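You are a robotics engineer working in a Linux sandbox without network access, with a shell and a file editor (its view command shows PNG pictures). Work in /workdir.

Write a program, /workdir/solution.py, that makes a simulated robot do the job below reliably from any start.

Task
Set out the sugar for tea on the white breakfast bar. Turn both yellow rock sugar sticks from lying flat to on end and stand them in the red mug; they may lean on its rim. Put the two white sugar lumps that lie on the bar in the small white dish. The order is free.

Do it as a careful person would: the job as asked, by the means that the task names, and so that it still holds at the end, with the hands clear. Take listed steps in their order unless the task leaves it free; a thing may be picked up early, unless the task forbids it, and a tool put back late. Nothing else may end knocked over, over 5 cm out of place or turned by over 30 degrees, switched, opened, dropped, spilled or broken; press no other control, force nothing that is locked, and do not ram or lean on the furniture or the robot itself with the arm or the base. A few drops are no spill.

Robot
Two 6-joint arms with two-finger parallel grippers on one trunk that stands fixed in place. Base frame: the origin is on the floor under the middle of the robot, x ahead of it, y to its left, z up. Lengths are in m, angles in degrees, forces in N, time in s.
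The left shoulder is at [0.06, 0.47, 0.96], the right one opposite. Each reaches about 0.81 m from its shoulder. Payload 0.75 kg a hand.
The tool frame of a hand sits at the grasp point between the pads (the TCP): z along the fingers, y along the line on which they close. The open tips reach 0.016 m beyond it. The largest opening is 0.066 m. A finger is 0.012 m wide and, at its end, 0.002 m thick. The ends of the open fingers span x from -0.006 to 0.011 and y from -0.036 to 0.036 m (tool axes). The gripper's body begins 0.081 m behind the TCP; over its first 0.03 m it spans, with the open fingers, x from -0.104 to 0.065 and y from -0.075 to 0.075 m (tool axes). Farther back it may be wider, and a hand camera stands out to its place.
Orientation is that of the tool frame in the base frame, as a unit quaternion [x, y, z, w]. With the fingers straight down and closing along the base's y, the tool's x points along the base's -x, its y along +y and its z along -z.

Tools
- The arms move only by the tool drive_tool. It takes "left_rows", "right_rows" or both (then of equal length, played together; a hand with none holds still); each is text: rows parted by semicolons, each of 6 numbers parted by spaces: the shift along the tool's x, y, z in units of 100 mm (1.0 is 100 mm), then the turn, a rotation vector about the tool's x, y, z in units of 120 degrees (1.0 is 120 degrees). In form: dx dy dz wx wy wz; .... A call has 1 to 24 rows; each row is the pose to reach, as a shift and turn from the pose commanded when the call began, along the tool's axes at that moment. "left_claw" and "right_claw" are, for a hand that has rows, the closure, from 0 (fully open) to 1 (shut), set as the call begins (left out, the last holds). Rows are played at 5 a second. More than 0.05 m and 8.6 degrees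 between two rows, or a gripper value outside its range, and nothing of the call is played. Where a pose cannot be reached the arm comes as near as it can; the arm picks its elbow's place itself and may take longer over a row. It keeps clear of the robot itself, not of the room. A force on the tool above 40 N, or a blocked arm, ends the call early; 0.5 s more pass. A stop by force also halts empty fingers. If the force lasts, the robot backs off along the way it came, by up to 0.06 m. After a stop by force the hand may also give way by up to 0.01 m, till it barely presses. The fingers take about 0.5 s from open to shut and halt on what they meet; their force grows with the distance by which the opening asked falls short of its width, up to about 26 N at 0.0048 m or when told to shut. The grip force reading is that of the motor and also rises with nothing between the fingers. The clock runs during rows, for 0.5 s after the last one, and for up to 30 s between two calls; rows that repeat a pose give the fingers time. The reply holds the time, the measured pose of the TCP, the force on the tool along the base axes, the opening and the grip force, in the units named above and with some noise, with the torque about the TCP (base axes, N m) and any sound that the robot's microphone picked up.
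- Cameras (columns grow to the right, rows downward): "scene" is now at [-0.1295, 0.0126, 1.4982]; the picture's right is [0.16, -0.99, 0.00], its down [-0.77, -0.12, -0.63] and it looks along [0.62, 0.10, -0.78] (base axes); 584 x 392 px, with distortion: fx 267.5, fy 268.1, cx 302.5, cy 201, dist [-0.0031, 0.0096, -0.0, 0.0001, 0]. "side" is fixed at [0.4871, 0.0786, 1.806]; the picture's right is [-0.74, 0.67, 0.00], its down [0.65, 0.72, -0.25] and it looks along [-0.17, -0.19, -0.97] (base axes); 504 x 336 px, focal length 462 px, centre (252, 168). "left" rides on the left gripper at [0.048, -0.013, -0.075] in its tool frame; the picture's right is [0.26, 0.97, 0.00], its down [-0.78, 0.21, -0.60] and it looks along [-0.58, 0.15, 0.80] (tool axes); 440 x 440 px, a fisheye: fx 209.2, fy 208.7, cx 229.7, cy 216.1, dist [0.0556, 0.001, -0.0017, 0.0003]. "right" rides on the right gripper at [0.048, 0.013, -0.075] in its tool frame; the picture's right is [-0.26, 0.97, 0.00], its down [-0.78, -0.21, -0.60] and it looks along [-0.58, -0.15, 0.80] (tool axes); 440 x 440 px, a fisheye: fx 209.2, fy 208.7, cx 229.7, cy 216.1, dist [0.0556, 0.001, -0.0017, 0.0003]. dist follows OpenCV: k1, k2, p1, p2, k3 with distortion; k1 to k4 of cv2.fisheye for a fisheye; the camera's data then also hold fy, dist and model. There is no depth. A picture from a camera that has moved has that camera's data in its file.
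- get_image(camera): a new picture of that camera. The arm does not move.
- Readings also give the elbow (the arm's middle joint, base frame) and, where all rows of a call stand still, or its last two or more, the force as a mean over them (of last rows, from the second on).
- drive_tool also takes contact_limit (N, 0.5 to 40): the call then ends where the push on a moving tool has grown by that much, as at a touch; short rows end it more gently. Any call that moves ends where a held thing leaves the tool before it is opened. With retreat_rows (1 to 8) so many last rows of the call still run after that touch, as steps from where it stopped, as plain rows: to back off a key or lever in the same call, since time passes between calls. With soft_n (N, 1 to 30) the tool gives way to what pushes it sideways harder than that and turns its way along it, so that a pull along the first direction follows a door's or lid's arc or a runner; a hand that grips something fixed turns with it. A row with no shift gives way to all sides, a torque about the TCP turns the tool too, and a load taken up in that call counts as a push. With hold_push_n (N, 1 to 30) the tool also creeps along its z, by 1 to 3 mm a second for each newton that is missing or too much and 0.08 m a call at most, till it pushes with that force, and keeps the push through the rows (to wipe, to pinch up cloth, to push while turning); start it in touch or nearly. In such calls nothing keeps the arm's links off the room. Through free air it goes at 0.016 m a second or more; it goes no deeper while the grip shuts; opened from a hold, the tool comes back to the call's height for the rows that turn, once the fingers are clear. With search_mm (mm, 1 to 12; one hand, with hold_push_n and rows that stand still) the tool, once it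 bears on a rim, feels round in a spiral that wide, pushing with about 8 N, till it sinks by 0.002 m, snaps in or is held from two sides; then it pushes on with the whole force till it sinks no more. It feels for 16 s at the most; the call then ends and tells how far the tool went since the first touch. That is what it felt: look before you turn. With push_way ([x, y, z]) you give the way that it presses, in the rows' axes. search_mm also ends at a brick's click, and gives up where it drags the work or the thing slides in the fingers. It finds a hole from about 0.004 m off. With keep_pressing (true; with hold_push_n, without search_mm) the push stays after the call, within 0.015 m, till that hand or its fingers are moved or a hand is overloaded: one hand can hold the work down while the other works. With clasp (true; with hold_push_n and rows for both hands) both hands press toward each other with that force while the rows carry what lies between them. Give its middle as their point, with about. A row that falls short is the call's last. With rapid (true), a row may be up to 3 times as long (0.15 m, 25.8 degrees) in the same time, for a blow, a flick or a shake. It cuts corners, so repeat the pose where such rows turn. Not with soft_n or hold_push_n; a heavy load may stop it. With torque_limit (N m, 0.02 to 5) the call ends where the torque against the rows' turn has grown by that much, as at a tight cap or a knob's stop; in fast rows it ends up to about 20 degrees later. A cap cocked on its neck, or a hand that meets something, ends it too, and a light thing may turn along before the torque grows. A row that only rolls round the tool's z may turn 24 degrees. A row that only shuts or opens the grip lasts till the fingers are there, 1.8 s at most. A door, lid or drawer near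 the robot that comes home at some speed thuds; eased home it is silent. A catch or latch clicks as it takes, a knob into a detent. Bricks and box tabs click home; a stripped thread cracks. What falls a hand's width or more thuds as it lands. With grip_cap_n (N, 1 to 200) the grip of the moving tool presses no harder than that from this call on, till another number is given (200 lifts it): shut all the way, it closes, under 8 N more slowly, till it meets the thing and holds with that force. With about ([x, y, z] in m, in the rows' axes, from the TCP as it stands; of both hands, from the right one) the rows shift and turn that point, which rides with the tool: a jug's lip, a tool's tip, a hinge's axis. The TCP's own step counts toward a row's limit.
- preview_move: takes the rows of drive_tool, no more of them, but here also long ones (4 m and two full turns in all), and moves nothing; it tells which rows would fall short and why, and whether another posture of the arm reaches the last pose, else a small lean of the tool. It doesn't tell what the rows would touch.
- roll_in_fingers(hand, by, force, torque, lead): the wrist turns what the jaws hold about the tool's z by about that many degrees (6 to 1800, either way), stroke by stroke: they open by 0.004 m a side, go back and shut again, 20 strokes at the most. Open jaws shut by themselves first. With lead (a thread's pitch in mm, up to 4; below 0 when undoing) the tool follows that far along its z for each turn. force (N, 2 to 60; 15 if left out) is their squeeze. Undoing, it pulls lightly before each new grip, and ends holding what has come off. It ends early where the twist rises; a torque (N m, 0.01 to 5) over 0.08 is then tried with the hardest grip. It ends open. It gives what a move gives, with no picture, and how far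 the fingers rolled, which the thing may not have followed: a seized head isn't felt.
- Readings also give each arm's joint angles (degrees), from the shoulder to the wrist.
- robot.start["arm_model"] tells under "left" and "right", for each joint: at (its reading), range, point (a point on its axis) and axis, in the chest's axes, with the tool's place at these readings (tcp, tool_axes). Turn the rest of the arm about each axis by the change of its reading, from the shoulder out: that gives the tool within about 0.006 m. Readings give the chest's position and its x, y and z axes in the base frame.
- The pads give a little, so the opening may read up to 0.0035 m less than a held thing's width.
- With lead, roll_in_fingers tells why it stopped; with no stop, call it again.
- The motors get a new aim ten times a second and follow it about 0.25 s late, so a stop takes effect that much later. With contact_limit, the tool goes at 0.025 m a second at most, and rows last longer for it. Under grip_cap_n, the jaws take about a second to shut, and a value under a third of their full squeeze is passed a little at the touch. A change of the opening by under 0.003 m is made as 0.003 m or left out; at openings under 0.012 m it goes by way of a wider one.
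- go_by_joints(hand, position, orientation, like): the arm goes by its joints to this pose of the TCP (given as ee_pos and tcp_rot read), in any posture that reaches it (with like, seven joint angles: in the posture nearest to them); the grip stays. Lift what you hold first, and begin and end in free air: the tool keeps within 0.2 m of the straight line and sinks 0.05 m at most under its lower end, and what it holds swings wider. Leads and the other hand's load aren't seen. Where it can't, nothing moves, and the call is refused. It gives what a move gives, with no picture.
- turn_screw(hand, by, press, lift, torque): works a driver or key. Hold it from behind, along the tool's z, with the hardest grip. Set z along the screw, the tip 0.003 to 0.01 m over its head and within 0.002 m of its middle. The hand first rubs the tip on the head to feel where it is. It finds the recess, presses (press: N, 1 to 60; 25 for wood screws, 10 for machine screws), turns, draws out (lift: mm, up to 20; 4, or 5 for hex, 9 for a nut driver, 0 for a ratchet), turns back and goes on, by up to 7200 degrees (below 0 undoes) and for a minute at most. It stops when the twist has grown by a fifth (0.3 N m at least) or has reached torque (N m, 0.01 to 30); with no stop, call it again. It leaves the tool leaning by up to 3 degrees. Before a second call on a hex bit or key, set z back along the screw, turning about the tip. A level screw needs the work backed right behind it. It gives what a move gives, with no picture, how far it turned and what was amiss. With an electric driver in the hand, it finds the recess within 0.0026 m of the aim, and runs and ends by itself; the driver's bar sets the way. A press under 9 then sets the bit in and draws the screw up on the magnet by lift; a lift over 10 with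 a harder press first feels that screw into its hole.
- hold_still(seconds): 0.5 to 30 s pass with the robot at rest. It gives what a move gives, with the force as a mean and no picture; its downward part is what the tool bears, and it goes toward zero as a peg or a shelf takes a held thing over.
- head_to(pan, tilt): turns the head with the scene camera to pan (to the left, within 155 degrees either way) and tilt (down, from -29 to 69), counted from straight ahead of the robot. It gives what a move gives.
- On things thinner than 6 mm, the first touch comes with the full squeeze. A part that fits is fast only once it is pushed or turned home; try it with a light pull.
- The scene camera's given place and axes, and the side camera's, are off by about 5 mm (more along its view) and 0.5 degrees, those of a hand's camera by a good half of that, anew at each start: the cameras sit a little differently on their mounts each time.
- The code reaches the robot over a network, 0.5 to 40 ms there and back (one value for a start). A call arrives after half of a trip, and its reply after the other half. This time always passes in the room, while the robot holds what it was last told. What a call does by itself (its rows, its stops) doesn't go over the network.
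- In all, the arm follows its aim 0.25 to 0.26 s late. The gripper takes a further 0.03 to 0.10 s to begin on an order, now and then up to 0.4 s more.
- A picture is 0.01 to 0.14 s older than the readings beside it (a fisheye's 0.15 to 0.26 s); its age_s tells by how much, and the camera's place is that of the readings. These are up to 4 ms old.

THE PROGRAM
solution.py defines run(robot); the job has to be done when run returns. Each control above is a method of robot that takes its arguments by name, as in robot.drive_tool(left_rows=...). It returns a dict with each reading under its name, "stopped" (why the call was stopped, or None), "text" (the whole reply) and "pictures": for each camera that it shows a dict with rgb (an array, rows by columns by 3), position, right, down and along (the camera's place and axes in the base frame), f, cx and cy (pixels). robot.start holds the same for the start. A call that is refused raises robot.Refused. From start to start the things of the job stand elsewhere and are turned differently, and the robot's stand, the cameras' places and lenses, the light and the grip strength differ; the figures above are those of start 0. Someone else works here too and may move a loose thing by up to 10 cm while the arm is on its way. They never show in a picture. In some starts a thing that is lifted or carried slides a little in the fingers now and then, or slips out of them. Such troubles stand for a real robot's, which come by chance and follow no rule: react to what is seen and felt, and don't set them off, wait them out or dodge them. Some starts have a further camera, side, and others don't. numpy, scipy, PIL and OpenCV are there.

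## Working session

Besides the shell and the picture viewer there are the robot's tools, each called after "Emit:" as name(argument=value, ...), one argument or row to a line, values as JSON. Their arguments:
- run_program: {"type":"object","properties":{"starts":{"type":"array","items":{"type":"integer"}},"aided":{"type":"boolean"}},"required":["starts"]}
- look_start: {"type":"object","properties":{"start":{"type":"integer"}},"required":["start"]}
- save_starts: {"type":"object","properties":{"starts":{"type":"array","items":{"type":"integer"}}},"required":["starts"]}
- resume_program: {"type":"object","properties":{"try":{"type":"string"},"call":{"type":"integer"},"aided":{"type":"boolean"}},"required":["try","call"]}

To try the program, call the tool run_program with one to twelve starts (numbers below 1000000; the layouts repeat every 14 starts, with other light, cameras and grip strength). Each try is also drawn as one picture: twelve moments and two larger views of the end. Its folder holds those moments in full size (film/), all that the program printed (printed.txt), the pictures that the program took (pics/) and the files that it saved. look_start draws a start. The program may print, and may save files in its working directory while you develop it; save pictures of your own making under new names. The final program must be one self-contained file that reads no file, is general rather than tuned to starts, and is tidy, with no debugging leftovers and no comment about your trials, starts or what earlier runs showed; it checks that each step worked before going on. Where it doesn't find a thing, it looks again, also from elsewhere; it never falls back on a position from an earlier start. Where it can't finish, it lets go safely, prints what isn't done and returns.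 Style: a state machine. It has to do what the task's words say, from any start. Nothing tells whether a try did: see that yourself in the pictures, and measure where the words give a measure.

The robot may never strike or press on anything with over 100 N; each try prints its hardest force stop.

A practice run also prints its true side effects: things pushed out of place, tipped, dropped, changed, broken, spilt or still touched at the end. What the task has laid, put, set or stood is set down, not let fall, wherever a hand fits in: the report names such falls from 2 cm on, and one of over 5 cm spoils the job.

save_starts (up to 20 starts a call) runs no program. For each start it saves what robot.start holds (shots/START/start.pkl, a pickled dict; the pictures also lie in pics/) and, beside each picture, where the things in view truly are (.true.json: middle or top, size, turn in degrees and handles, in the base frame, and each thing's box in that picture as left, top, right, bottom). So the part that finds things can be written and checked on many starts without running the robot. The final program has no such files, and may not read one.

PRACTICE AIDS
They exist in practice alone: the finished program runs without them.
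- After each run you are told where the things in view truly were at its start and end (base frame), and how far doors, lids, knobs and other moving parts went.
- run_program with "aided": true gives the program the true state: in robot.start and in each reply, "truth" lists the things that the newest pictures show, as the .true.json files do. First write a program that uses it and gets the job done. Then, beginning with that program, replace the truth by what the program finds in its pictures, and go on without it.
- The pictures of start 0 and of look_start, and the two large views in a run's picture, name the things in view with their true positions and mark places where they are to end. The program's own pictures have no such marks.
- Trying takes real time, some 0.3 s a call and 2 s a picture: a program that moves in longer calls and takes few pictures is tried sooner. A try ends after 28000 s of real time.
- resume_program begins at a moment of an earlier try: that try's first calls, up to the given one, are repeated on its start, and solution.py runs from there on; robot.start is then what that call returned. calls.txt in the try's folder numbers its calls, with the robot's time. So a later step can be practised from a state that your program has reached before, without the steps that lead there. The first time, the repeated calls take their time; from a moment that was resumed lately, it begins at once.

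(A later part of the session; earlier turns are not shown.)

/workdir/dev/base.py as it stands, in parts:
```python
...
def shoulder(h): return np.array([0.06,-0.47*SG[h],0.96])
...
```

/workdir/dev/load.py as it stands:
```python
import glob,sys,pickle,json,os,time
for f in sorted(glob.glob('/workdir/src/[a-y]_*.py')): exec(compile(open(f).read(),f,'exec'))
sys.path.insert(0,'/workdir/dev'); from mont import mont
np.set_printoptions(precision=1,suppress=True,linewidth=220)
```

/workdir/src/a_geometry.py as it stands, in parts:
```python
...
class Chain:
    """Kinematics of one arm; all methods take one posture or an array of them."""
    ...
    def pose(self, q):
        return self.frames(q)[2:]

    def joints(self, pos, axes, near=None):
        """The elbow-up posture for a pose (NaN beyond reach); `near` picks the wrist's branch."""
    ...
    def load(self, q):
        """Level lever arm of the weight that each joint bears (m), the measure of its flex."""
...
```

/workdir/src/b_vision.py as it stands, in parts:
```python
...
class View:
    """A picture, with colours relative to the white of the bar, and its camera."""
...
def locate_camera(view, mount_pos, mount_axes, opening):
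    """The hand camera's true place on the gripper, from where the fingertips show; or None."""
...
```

View /workdir/start0/pics/000_scene.png

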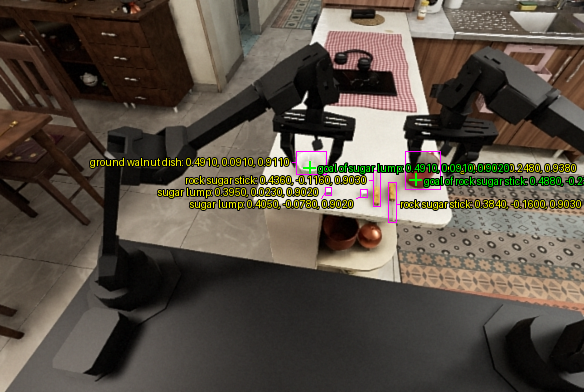

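```bash
cd /workdir; cat dev/see.py; cat dev/mont.py; cat dev/truepose.py
```

```text
import numpy as np, cv2
from scipy.optimize import least_squares
from view import View
Z0=0.895
def unit(a): return np.stack([np.cos(a),np.sin(a)],-1)
class Top:
    def __init__(s,view,c,half,res,z,white=None):
        s.view,s.res,s.z=view,res,z; n=int(round(half/res)); s.o=np.array(c[:2],float)-n*res
        a=np.arange(2*n+1)*res; X,Y=np.meshgrid(s.o[0]+a,s.o[1]+a); s.XY=np.stack([X,Y],-1)
        uv=view.project(np.stack([X,Y,np.full_like(X,z)],-1)).astype(np.float32)
        img=view.rgb.astype(np.float32)
        dark=cv2.dilate((cv2.blur(view.rgb,(3,3)).max(2)<55).astype(np.uint8),np.ones((5,5),np.uint8))
        s.ok=cv2.remap(1-dark,uv[...,0],uv[...,1],cv2.INTER_NEAREST)>0
        rgb=np.maximum(cv2.remap(img,uv[...,0],uv[...,1],cv2.INTER_CUBIC),1)
        if white is None:
            px=rgb[s.ok] if s.ok.sum()>50 else rgb.reshape(-1,3); m=px.min(1); white=np.median(px[m>=np.percentile(m,60)],0)
        s.white=white; s.rgb=rgb/white; s.grey=np.log(s.rgb.mean(2))
        e=view.project(np.array([[c[0],c[1],z],[c[0]+.001,c[1],z],[c[0],c[1]+.001,z]])); s.px=0.001/np.sqrt(abs(np.linalg.det(e[1:]-e[0]))+1e-9)
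    def at(s,img,xy):
        q=((np.asarray(xy)-s.o)/s.res).astype(np.float32); sh=q.shape[:-1]; q=q.reshape(1,-1,2) if q.ndim!=3 else q
        return cv2.remap(img.astype(np.float32),q[...,0],q[...,1],cv2.INTER_LINEAR).reshape(sh+img.shape[2:])
    def outline(s,img,inner,outer,soft):
        pad=int(np.abs(np.r_[inner,outer]).max()/s.res)+2; n=len(img)
        P=np.pad(np.where(s.ok,img,np.nan).astype(np.float32),pad,constant_values=np.nan)
        def sh(d):
            i,j=np.round(d/s.res).astype(int)+pad; return P[j:j+n,i:i+n]
        return np.array([np.nan_to_num(np.tanh((sh(a)-sh(b))/soft)) for a,b in zip(inner,outer)])
    def peaks(s,score,gap,k):
        score=score.copy(); out=[]
        for _ in range(k):
            j,i=np.unravel_index(score.argmax(),score.shape); out.append((float(score[j,i]),s.XY[j,i],(j,i)))
            cv2.circle(score,(int(i),int(j)),int(gap/s.res),-9,-1)
        return out
    def smooth(s,img,sig): return cv2.GaussianBlur(img,(0,0),sig/s.res)
    def red(s): return (s.rgb[...,0]-s.rgb[...,1:].max(2))/(s.rgb[...,0]+0.1)
    def yellow(s): return (s.rgb[...,:2].min(2)-s.rgb[...,2])/(s.rgb[...,0]+0.1)
def edge_points(top,img,pts,nrm,reach,floor):
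    t=np.arange(-reach,reach+1e-9,top.res/2); xy=pts[:,None]+nrm[:,None]*t[None,:,None]
    prof=top.at(img,xy); ok=top.at(top.ok,xy)>0.99; w=max(1,int(round(0.7*top.px/(top.res/2))))
    d=np.where(ok[:,:-2*w]&ok[:,2*w:],prof[:,:-2*w]-prof[:,2*w:],0); k=d.argmax(1); i=np.arange(len(d))
    good=(d[i,k]>floor)&(k>0)&(k<d.shape[1]-1); k=np.clip(k,1,d.shape[1]-2); a,b,c=d[i,k-1],d[i,k],d[i,k+1]
    good&=(a>0)&(c>0)
    off=t[k+w]+np.clip(0.5*(a-c)/np.minimum(a-2*b+c,-1e-9),-1,1)*top.res/2
    return pts+nrm*off[:,None],good
def refine_circle(top,img,c,r,reach,floor):
    n=unit(np.arange(48)*np.pi/24); x=np.r_[c,r,0,0]
    def rad(x,a): return x[2]+x[3]*np.cos(2*a)+x[4]*np.sin(2*a)
    for rc in (reach,reach*0.6):
        P,g=edge_points(top,img,x[:2]+n*rad(x,np.arange(48)*np.pi/24)[:,None],n,rc,floor); P=P[g]
        if len(P)<12: return None
        def f(x):
            d=P-x[:2]; return np.r_[(np.hypot(*d.T)-rad(x,np.arctan2(d[:,1],d[:,0])))/(0.6*top.px),x[3:]/0.002,(x[2]-r)/0.004]
        x=least_squares(f,x,loss='cauchy',x_scale=0.001).x
    return x[:2],x[2],P[np.abs(f(x)[:len(P)])<2]
def find_mug(view,c,half,z0=Z0,scales=(1,)):
    top=Top(view,c,half+0.05,0.002,z0+0.085); red=top.smooth(top.red(),0.001); n=unit(np.arange(24)*np.pi/12)
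    S=np.array([top.outline(red,n*0.034*k,n*0.027*k,0.2).mean(0) for k in scales]); sc,p,ji=top.peaks(S.max(0),0.05,1)[0]
    k=scales[S[:,ji[0],ji[1]].argmax()]
    top=Top(view,p,0.06,0.0007,top.z,top.white); r=refine_circle(top,-top.red(),p,0.032*k,0.007,0.08)
    return r and dict(score=sc,c=r[0],r=r[1],uv=view.project(np.c_[r[2],np.full(len(r[2]),top.z)]))
def find_dish(view,c,half,z0=Z0,scales=(1,)):
    top=Top(view,c,half+0.06,0.0015,z0+0.031); g=top.smooth(top.grey,0.001); n=unit(np.arange(36)*np.pi/18)
    S=np.array([top.outline(g,n*0.0435*k,n*0.0495*k,0.03).mean(0) for k in scales]); pk=top.peaks(S.max(0),0.05,2); sc,p,ji=pk[0]
    k=scales[S[:,ji[0],ji[1]].argmax()]
    top=Top(view,p,0.07,0.0007,top.z,top.white); r=refine_circle(top,top.smooth(top.grey,0.5*top.px),p,0.046*k,0.007,0.008)
    return r and dict(score=sc,second=pk[1][0],c=r[0],r=r[1],uv=view.project(np.c_[r[2],np.full(len(r[2]),top.z)]))
def square(yaw,hx,hy,along=(-0.55,0,0.55)):
    R=np.array([[np.cos(yaw),np.sin(yaw)],[-np.sin(yaw),np.cos(yaw)]]); P=[];N=[]
    for nx,ny in((1,0),(0,1),(-1,0),(0,-1)):
        for t in along: P.append([hx*(nx-ny*t),hy*(ny+nx*t)]); N.append([nx,ny])
    return np.array(P)@R,np.array(N)@R
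def find_lumps(view,c,half,z0=Z0,k=3):
    top=Top(view,c,half+0.015,0.001,z0+0.015); g=top.smooth(top.grey,0.0008); d=max(0.0025,0.9*top.px); S=[]; yaws=np.arange(6)*np.pi/12
    for y in yaws:
        P,N=square(y,0.009,0.009); o=top.outline(g,P-N*d,P+N*d,0.06).reshape(4,3,*g.shape).mean(1); S.append((o.mean(0)+o.min(0))/2)
    S=np.array(S); pale=top.smooth(np.ptp(top.rgb,axis=2),0.003)<0.12
    out=[]
    for sc,p,ji in top.peaks(np.where(pale&(top.smooth(top.grey,0.003)>-0.25),S.max(0),-1),0.015,k):
        t=Top(view,p,0.025,0.0004,top.z,top.white); gg=t.smooth(t.grey,0.5*t.px); x=np.r_[p,yaws[S[:,ji[0],ji[1]].argmax()],0.009,0.009]
        for reach in (0.003+t.px,0.002+t.px):
            P,N=square(x[2],x[3],x[4],np.linspace(-0.7,0.7,7)); Q,good=edge_points(t,gg,P+x[:2],N,reach,0.008)
            def f(x):
                P,N=square(x[2],x[3],x[4],np.linspace(-0.7,0.7,7)); return np.r_[((Q-P-x[:2])*N).sum(1)[good]/(0.5*t.px),(x[3:]-0.009)/0.001]
            x=least_squares(f,x,loss='cauchy',x_scale=[.001,.001,.1,.001,.001]).x
        out.append(dict(score=sc,c=x[:2],yaw=x[2],size=2*x[3:],n=int((np.abs(f(x)[:-2])<2).sum()),uv=view.project(np.r_[x[:2],top.z])))
    return out
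def find_sticks(view,c,half,z0=Z0):
    top=Top(view,c,half+0.1,0.001,z0+0.008); y=top.smooth(top.yellow(),0.001)
    m=((y>0.24)&(top.rgb[...,0]>0.45)&(top.rgb[...,0]>top.rgb[...,1])).astype(np.uint8)
    m=cv2.morphologyEx(cv2.morphologyEx(m,cv2.MORPH_CLOSE,np.ones((5,5),np.uint8)),cv2.MORPH_OPEN,cv2.getStructuringElement(cv2.MORPH_ELLIPSE,(9,9)))
    n,lab,st,_=cv2.connectedComponentsWithStats(m); out=[]; wood=(top.rgb[...,0]-top.rgb[...,2])/(top.rgb[...,0]+0.1)-0.5*top.grey
    for i in range(1,n):
        if not 400<st[i,4]<2800: continue
        P=top.XY[lab==i]; cc=P.mean(0); w,V=np.linalg.eigh(np.cov(P.T)); a0=np.arctan2(V[1,1],V[0,1]); best=[]
        for base in (a0,a0+np.pi):
            b=(-9,)
            for a in base+np.radians(np.arange(-12,12.1,1)):
                d=unit(a); nn=unit(a+np.pi/2); L=cc-d*np.arange(0.04,0.1,0.003)[:,None]; w_=max(0.004,1.5*top.px)
                r=top.at(wood,L)-np.maximum(top.at(wood,L+nn*w_),top.at(wood,L-nn*w_)); sc=np.tanh(r/0.08).mean()
                if sc>b[0]: b=(sc,a)
            best.append(b)
        best.sort(); out.append(dict(c=cc,yaw=best[1][1],score=best[1][0],other=best[0][0],size=np.sqrt(12*w),whole=top.ok[cv2.dilate((lab==i).astype(np.uint8),np.ones((5,5),np.uint8))>0].mean(),uv=view.project(np.r_[cc,top.z])))
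    return out
import sys, numpy as np
from PIL import Image, ImageDraw
def mont(ims,out,cols=4,labels=None,scale=1):
    ims=[Image.fromarray(i) if isinstance(i,np.ndarray) else i for i in ims]
    if scale!=1: ims=[i.resize((int(i.width*scale),int(i.height*scale)),Image.LANCZOS) for i in ims]
    w=max(i.width for i in ims); h=max(i.height for i in ims)
    W=Image.new('RGB',(w*min(cols,len(ims)),h*((len(ims)+cols-1)//cols)))
    for k,i in enumerate(ims):
        W.paste(i,((k%cols)*w,(k//cols)*h))
        if labels: ImageDraw.Draw(W).text(((k%cols)*w+2,(k//cols)*h+2),str(labels[k]),fill=(0,255,0))
    W.save(out)
if __name__=='__main__':
    mont([Image.open(f).convert('RGB') for f in sys.argv[3:]],'/tmp/m.png',int(sys.argv[1]),[f.split('/')[-1] for f in sys.argv[3:]],float(sys.argv[2]))
import sys,pickle,json,os,time,copy; sys.path.insert(0,'dev')
from see import *
from base import *
def observe(v,T,half):
    obs=[]; sc=(0.9,0.95,1,1.05,1.1) if half>0.02 else (1,)
    for t in T:
        c=np.array(t['centre'][:2])
        if t.get('tilt',0)>3 or t['foot_top_z'][0]>0.897: continue
        if t['name']=='mug':
            c=c-unit(np.radians(t['yaw']))*0.0195; r=find_mug(v,c,half,scales=sc)
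            if r and r['score']>0.45 and len(r['uv'])>24: obs.append(('ring',r['uv'],np.r_[c,Z0+0.085],0.0327))
        elif 'dish' in t['name']:
            r=find_dish(v,c,half,scales=sc)
            if r and r['score']>0.6 and len(r['uv'])>24: obs.append(('ring',r['uv'],np.r_[c,Z0+0.031],0.046))
        elif 'lump' in t['name']:
            r=find_lumps(v,c,half,k=1)[0]
            if r['score']>0.7: obs.append(('pt',r['uv'],np.r_[c,Z0+0.015],0.5))
        else:
            c=c+unit(np.radians(t['yaw']+90))*0.039; R=[r for r in find_sticks(v,c,half) if r['whole']>0.99 and r['size'][1]>0.055 and np.linalg.norm(r['c']-c)<half+0.01]
            if R: r=min(R,key=lambda r:np.linalg.norm(r['c']-c)); obs.append(('pt',r['uv'],np.r_[c,Z0+0.008],2))
    return obs
def resid(v,obs):
    o=[]
    for k,uv,c,r in obs:
        if k=='pt': o.append((v.project(c)-uv)/r)
        else:
            P=v.on_plane(uv,c[2]); d=P-c; Q=c+d/np.linalg.norm(d,axis=1,keepdims=True)*r
            o.append((np.linalg.norm(d,axis=1)-r)/np.linalg.norm(c-v.pos)*209/1.5)
    return np.concatenate(o) if o else np.zeros(0)
def fit(p,T,x=None):
    v0=View(p); x=np.zeros(6) if x is None else x
    def mk(x):
        v=copy.copy(v0); v.pos=v0.pos+x[:3]; v.rot=Rot.from_rotvec(x[3:]).as_matrix()@v0.rot; return v
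    for half in (0.035,0.012):
        obs=observe(mk(x),T,half)
        s=least_squares(lambda x:np.r_[resid(mk(x),obs),x[:3]/0.02,x[3:]/0.1],x,loss='soft_l1',x_scale=[.001]*3+[.01]*3); x=s.x
    return mk(x),obs,np.sqrt(np.diag(np.linalg.inv(s.jac.T@s.jac))),np.sqrt(np.mean(s.fun**2))
if __name__=='__main__':
  for run in sys.argv[1:]:
    log=pickle.load(open(f'runs/{run}/log.pkl','rb')); T=[t for t in log[0][1]['truth'] if 'centre' in t]; out=[]
    for e in log:
        if e[0]!='pic' or e[1] not in SG: continue
        h=e[1]; v,obs,sd,rms=fit(e[2],T); v0=View(e[2]); p,R=pose(e[4],h); dR=v.rot@v0.rot.T
        out.append(dict(h=h,q=qof(e[4],h),p=p,R=R,pt=v.pos+dR@(p-v0.pos),Rt=dR@R,obs=obs,sd=sd,rms=rms,pic=e[2]))
    pickle.dump(out,open(f'runs/{run}/true.pkl','wb'))
```

```bash
cd /workdir; ls runs/004_start13/pics | head -80 | tr '\n' ' '; python3 dev/mont.py 3 1 $(ls runs/004_start13/pics/*right.png | sed -n '2p;6p;10p;14p;18p;24p'); cat shots/0/pics/000_scene.true.json | head -c 3000
```

```text
000_left.json 000_left.png 000_right.json 000_right.png 000_scene.json 000_scene.png 000_side.json 000_side.png 005_scene.json 005_scene.png 006_side.json 006_side.png 008_right.json 008_right.png 011_right.json 011_right.png 013_right.json 013_right.png 015_right.json 015_right.png 018_right.json 018_right.png 020_right.json 020_right.png 023_right.json 023_right.png 025_right.json 025_right.png 027_right.json 027_right.png 030_right.json 030_right.png 032_right.json 032_right.png 035_right.json 035_right.png 037_right.json 037_right.png 041_right.json 041_right.png 043_right.json 043_right.png 047_right.json 047_right.png 050_right.json 050_right.png 054_right.json 054_right.png 058_right.json 058_right.png 060_right.json 060_right.png 063_right.json 063_right.png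 065_right.json 065_right.png 068_right.json 068_right.png 071_right.json 071_right.png 073_right.json 073_right.png 077_right.json 077_right.png {"time_s": 0.0, "things": [{"name": "rock sugar stick", "centre": [0.384, -0.16, 0.903], "size": [0.016, 0.138, 0.016], "yaw": -90.0, "tilt": 0, "foot_top_z": [0.895, 0.911], "box": [388, 182, 396, 222]}, {"name": "mug", "top": [0.488, -0.239, 0.901], "size": [0.047, 0.047], "yaw": -29.0}, {"name": "rock sugar stick", "centre": [0.436, -0.116, 0.903], "size": [0.016, 0.138, 0.016], "yaw": 89.0, "tilt": 0, "foot_top_z": [0.895, 0.911], "box": [373, 170, 380, 206]}, {"name": "sugar lump", "centre": [0.405, -0.078, 0.902], "size": [0.019, 0.016, 0.015], "yaw": 27.0, "tilt": 0, "foot_top_z": [0.895, 0.91], "box": [360, 189, 367, 197]}, {"name": "ground walnut dish", "centre": [0.491, 0.091, 0.911], "size": [0.092, 0.092, 0.031], "yaw": 144.0, "tilt": 0, "foot_top_z": [0.895, 0.926], "box": [296, 151, 326, 174]}, {"name": "sugar lump", "centre": [0.395, 0.023, 0.902], "size": [0.019, 0.018, 0.015], "yaw": 10.0, "tilt": 0, "foot_top_z": [0.895, 0.91], "box": [325, 187, 331, 195]}, {"name": "mug", "centre": [0.504, -0.248, 0.938], "size": [0.111, 0.072, 0.085], "yaw": -29.0, "tilt": 0, "foot_top_z": [0.895, 0.98], "handles": [[0.546, -0.272, 0.943]], "box": [405, 151, 440, 189]}]}
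```

View /tmp/m.png

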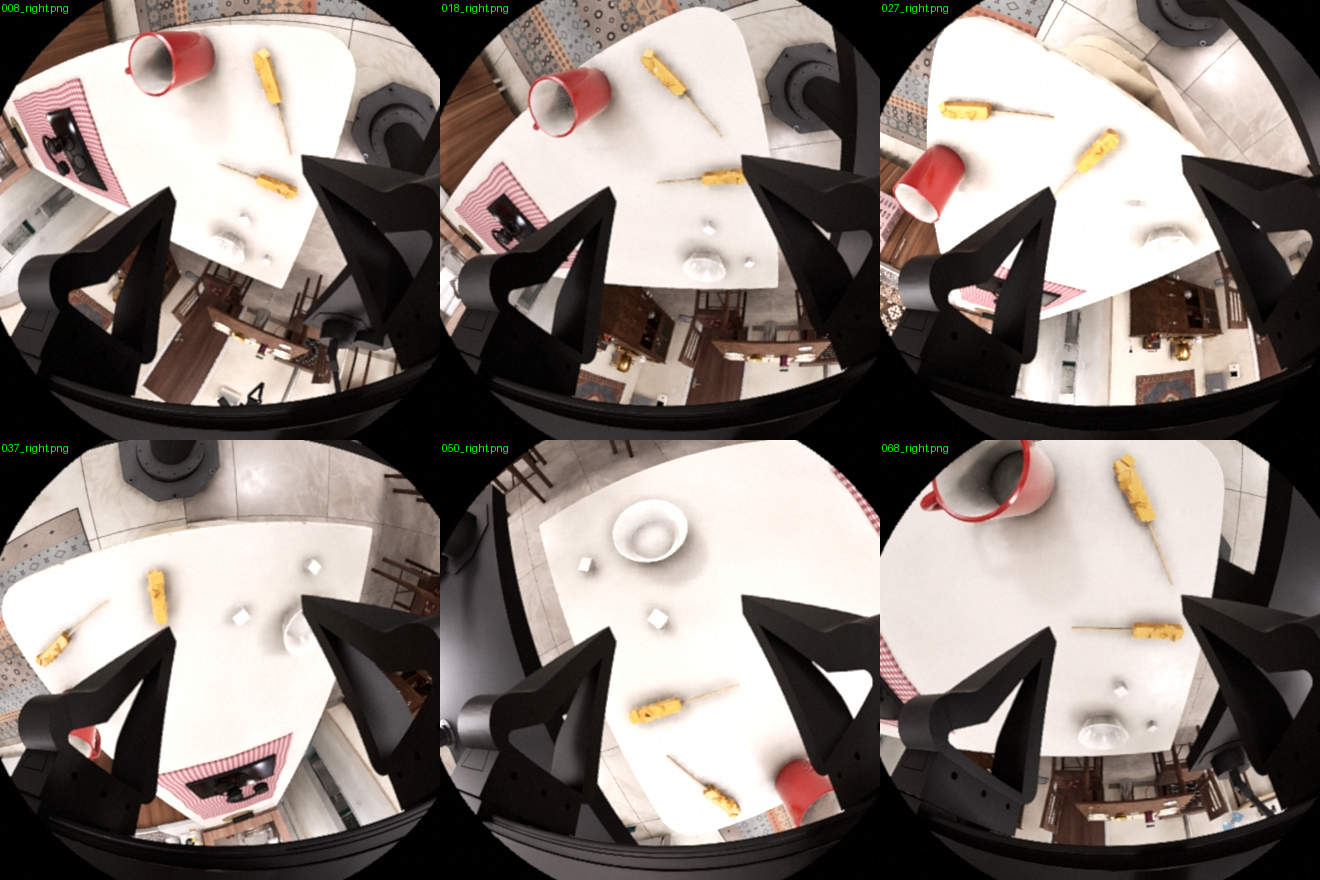

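```bash
cd /workdir; cat > /tmp/t1.py <<'EOF'
exec(open('/workdir/dev/load.py').read())
np.set_printoptions(precision=2,suppress=True,linewidth=220)
S={'left':[],'right':[]};E=[];M={'left':[],'right':[]}
t0=time.time()
for d in sorted(os.listdir('shots'),key=int):
    s=pickle.load(open(f'shots/{d}/start.pkl','rb'))
    for h in S:
        ch=Chain(s['arm_model'][h],s['chest position'])
        q=np.delete(s[h+'_joint angles'],2)*DEG; p=np.array(s[h+'_ee_pos']); R=Rotation.from_quat(s[h+'_tcp_rot']).as_matrix()
        E.append(np.r_[(ch.pose(q)[0]-p)*1000,(ch.joints(p,R,q)-q)/DEG,ch.upper*1000,ch.fore*1000,ch.hand*1000,ch.crook/DEG,ch.shoulder[0]*1000,abs(ch.shoulder[1])*1000,ch.shoulder[2]*1000])
        v=View(s['pictures'][h]); mp=(v.pos-p)@R; mR=R.T@v.axes
        M[h].append(np.r_[mp*1000,mR.ravel()*100])
        r=locate_camera(v,mp,mR,s[h+'_grip_width'])
        if r is None: print(d,h,'none')
        else: S[h].append((r-mp)*1000)
print(np.mean(E,0),np.std(E,0),sep='\n')
for h in S: print(h,len(S[h]),np.mean(S[h],0),np.std(S[h],0),np.mean(M[h],0),np.std(M[h],0))
print(time.time()-t0)
print(s['arm_model']['right'], s.keys(), {k:v for k,v in s['pictures']['right'].items() if k!='rgb'})
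EOF
python3 /tmp/t1.py
```

```text
4 left none
8 left none
11 left none
12 left none
14 left none
14 right none
21 right none
23 right none
25 right none
131 right none
144 left none
159 right none
1002 right none
1007 right none
1008 right none
50004 right none
50005 right none
[ -0.1   -0.02   0.02   0.    -0.01   0.01  -0.02  -0.04   0.04 305.85 300.   199.74  11.23  59.98 470.   960.  ]
[0.29 0.25 0.26 0.05 0.08 0.14 0.06 0.09 0.06 0.03 0.04 0.05 0.01 0.1  0.11 0.12]
left 62 [-0.13  0.81  0.05] [2.61 1.87 3.15] [ 48.26 -12.77 -75.58  25.62 -77.58 -57.66  96.66  20.55  15.3   -0.02 -59.65  80.26] [0.35 0.24 0.32 0.1  0.08 0.1  0.03 0.11 0.1  0.11 0.1  0.07]
right 57 [ 0.31  0.14 -0.28] [2.54 1.84 3.03] [ 48.18  12.75 -75.38 -25.6  -77.56 -57.69  96.67 -20.54 -15.27  -0.01 -59.68  80.24] [0.38 0.33 0.17 0.09 0.07 0.09 0.02 0.1  0.1  0.11 0.09 0.07]
35.77610421180725
{'at': [60.32, 18.08, 0.0, 55.47, 0.04, 107.19, 60.19], 'range': [[-175.0, 175.0], [-104.0, 70.0], [0.0, 0.0], [2.0, 178.0], [-175.0, 175.0], [-105.0, 126.0], [-175.0, 175.0]], 'point': [[0.06, -0.47, -0.0481], [0.06, -0.47, 0.0], [0.06, -0.47, 0.0], [0.1341, -0.3399, 0.2667], [0.2291, -0.1733, 0.3234], [0.2766, -0.09, 0.3517], [0.2759, -0.0911, 0.2469]], 'axis': [[0.0, 0.0, 1.0], [-0.8688, 0.4952, 0.0], [0.0, 0.0, 0.0], [-0.8688, 0.4952, 0.0], [0.4749, 0.8332, 0.2832], [-0.8689, 0.495, 0.0007], [-0.0071, -0.0109, -0.9999]], 'slides': [False, False, False, False, False, False, False], 'tcp': [0.2753, -0.0922, 0.1519], 'tool_axes': [[-1.0, -0.0017, 0.0063], [-0.0017, 0.9999, -0.0109], [-0.0063, -0.0109, -0.9999]]} dict_keys(['stopped', 'text', 'time', 'left_ee_pos', 'left_tcp_rot', 'left_contact_force', 'left_wrist_torque', 'left_grip_width', 'left_finger_force', 'left_joint angles', 'left_elbow', 'right_ee_pos',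 'right_tcp_rot', 'right_contact_force', 'right_wrist_torque', 'right_grip_width', 'right_finger_force', 'right_joint angles', 'right_elbow', 'chest position', 'chest axes', 'head pan, tilt', 'pictures', 'arm_model']) {'position': array([ 0.23, -0.08,  1.19]), 'right': array([ 0.25,  0.97, -0.01]), 'down': array([ 0.78, -0.2 ,  0.59]), 'along': array([ 0.57, -0.16, -0.8 ]), 'f': 209.2, 'cx': 229.7, 'cy': 216.1, 'fy': 208.7, 'dist': array([ 0.06,  0.  , -0.  ,  0.  ]), 'model': 'fisheye', 'age_s': 0.212}
```

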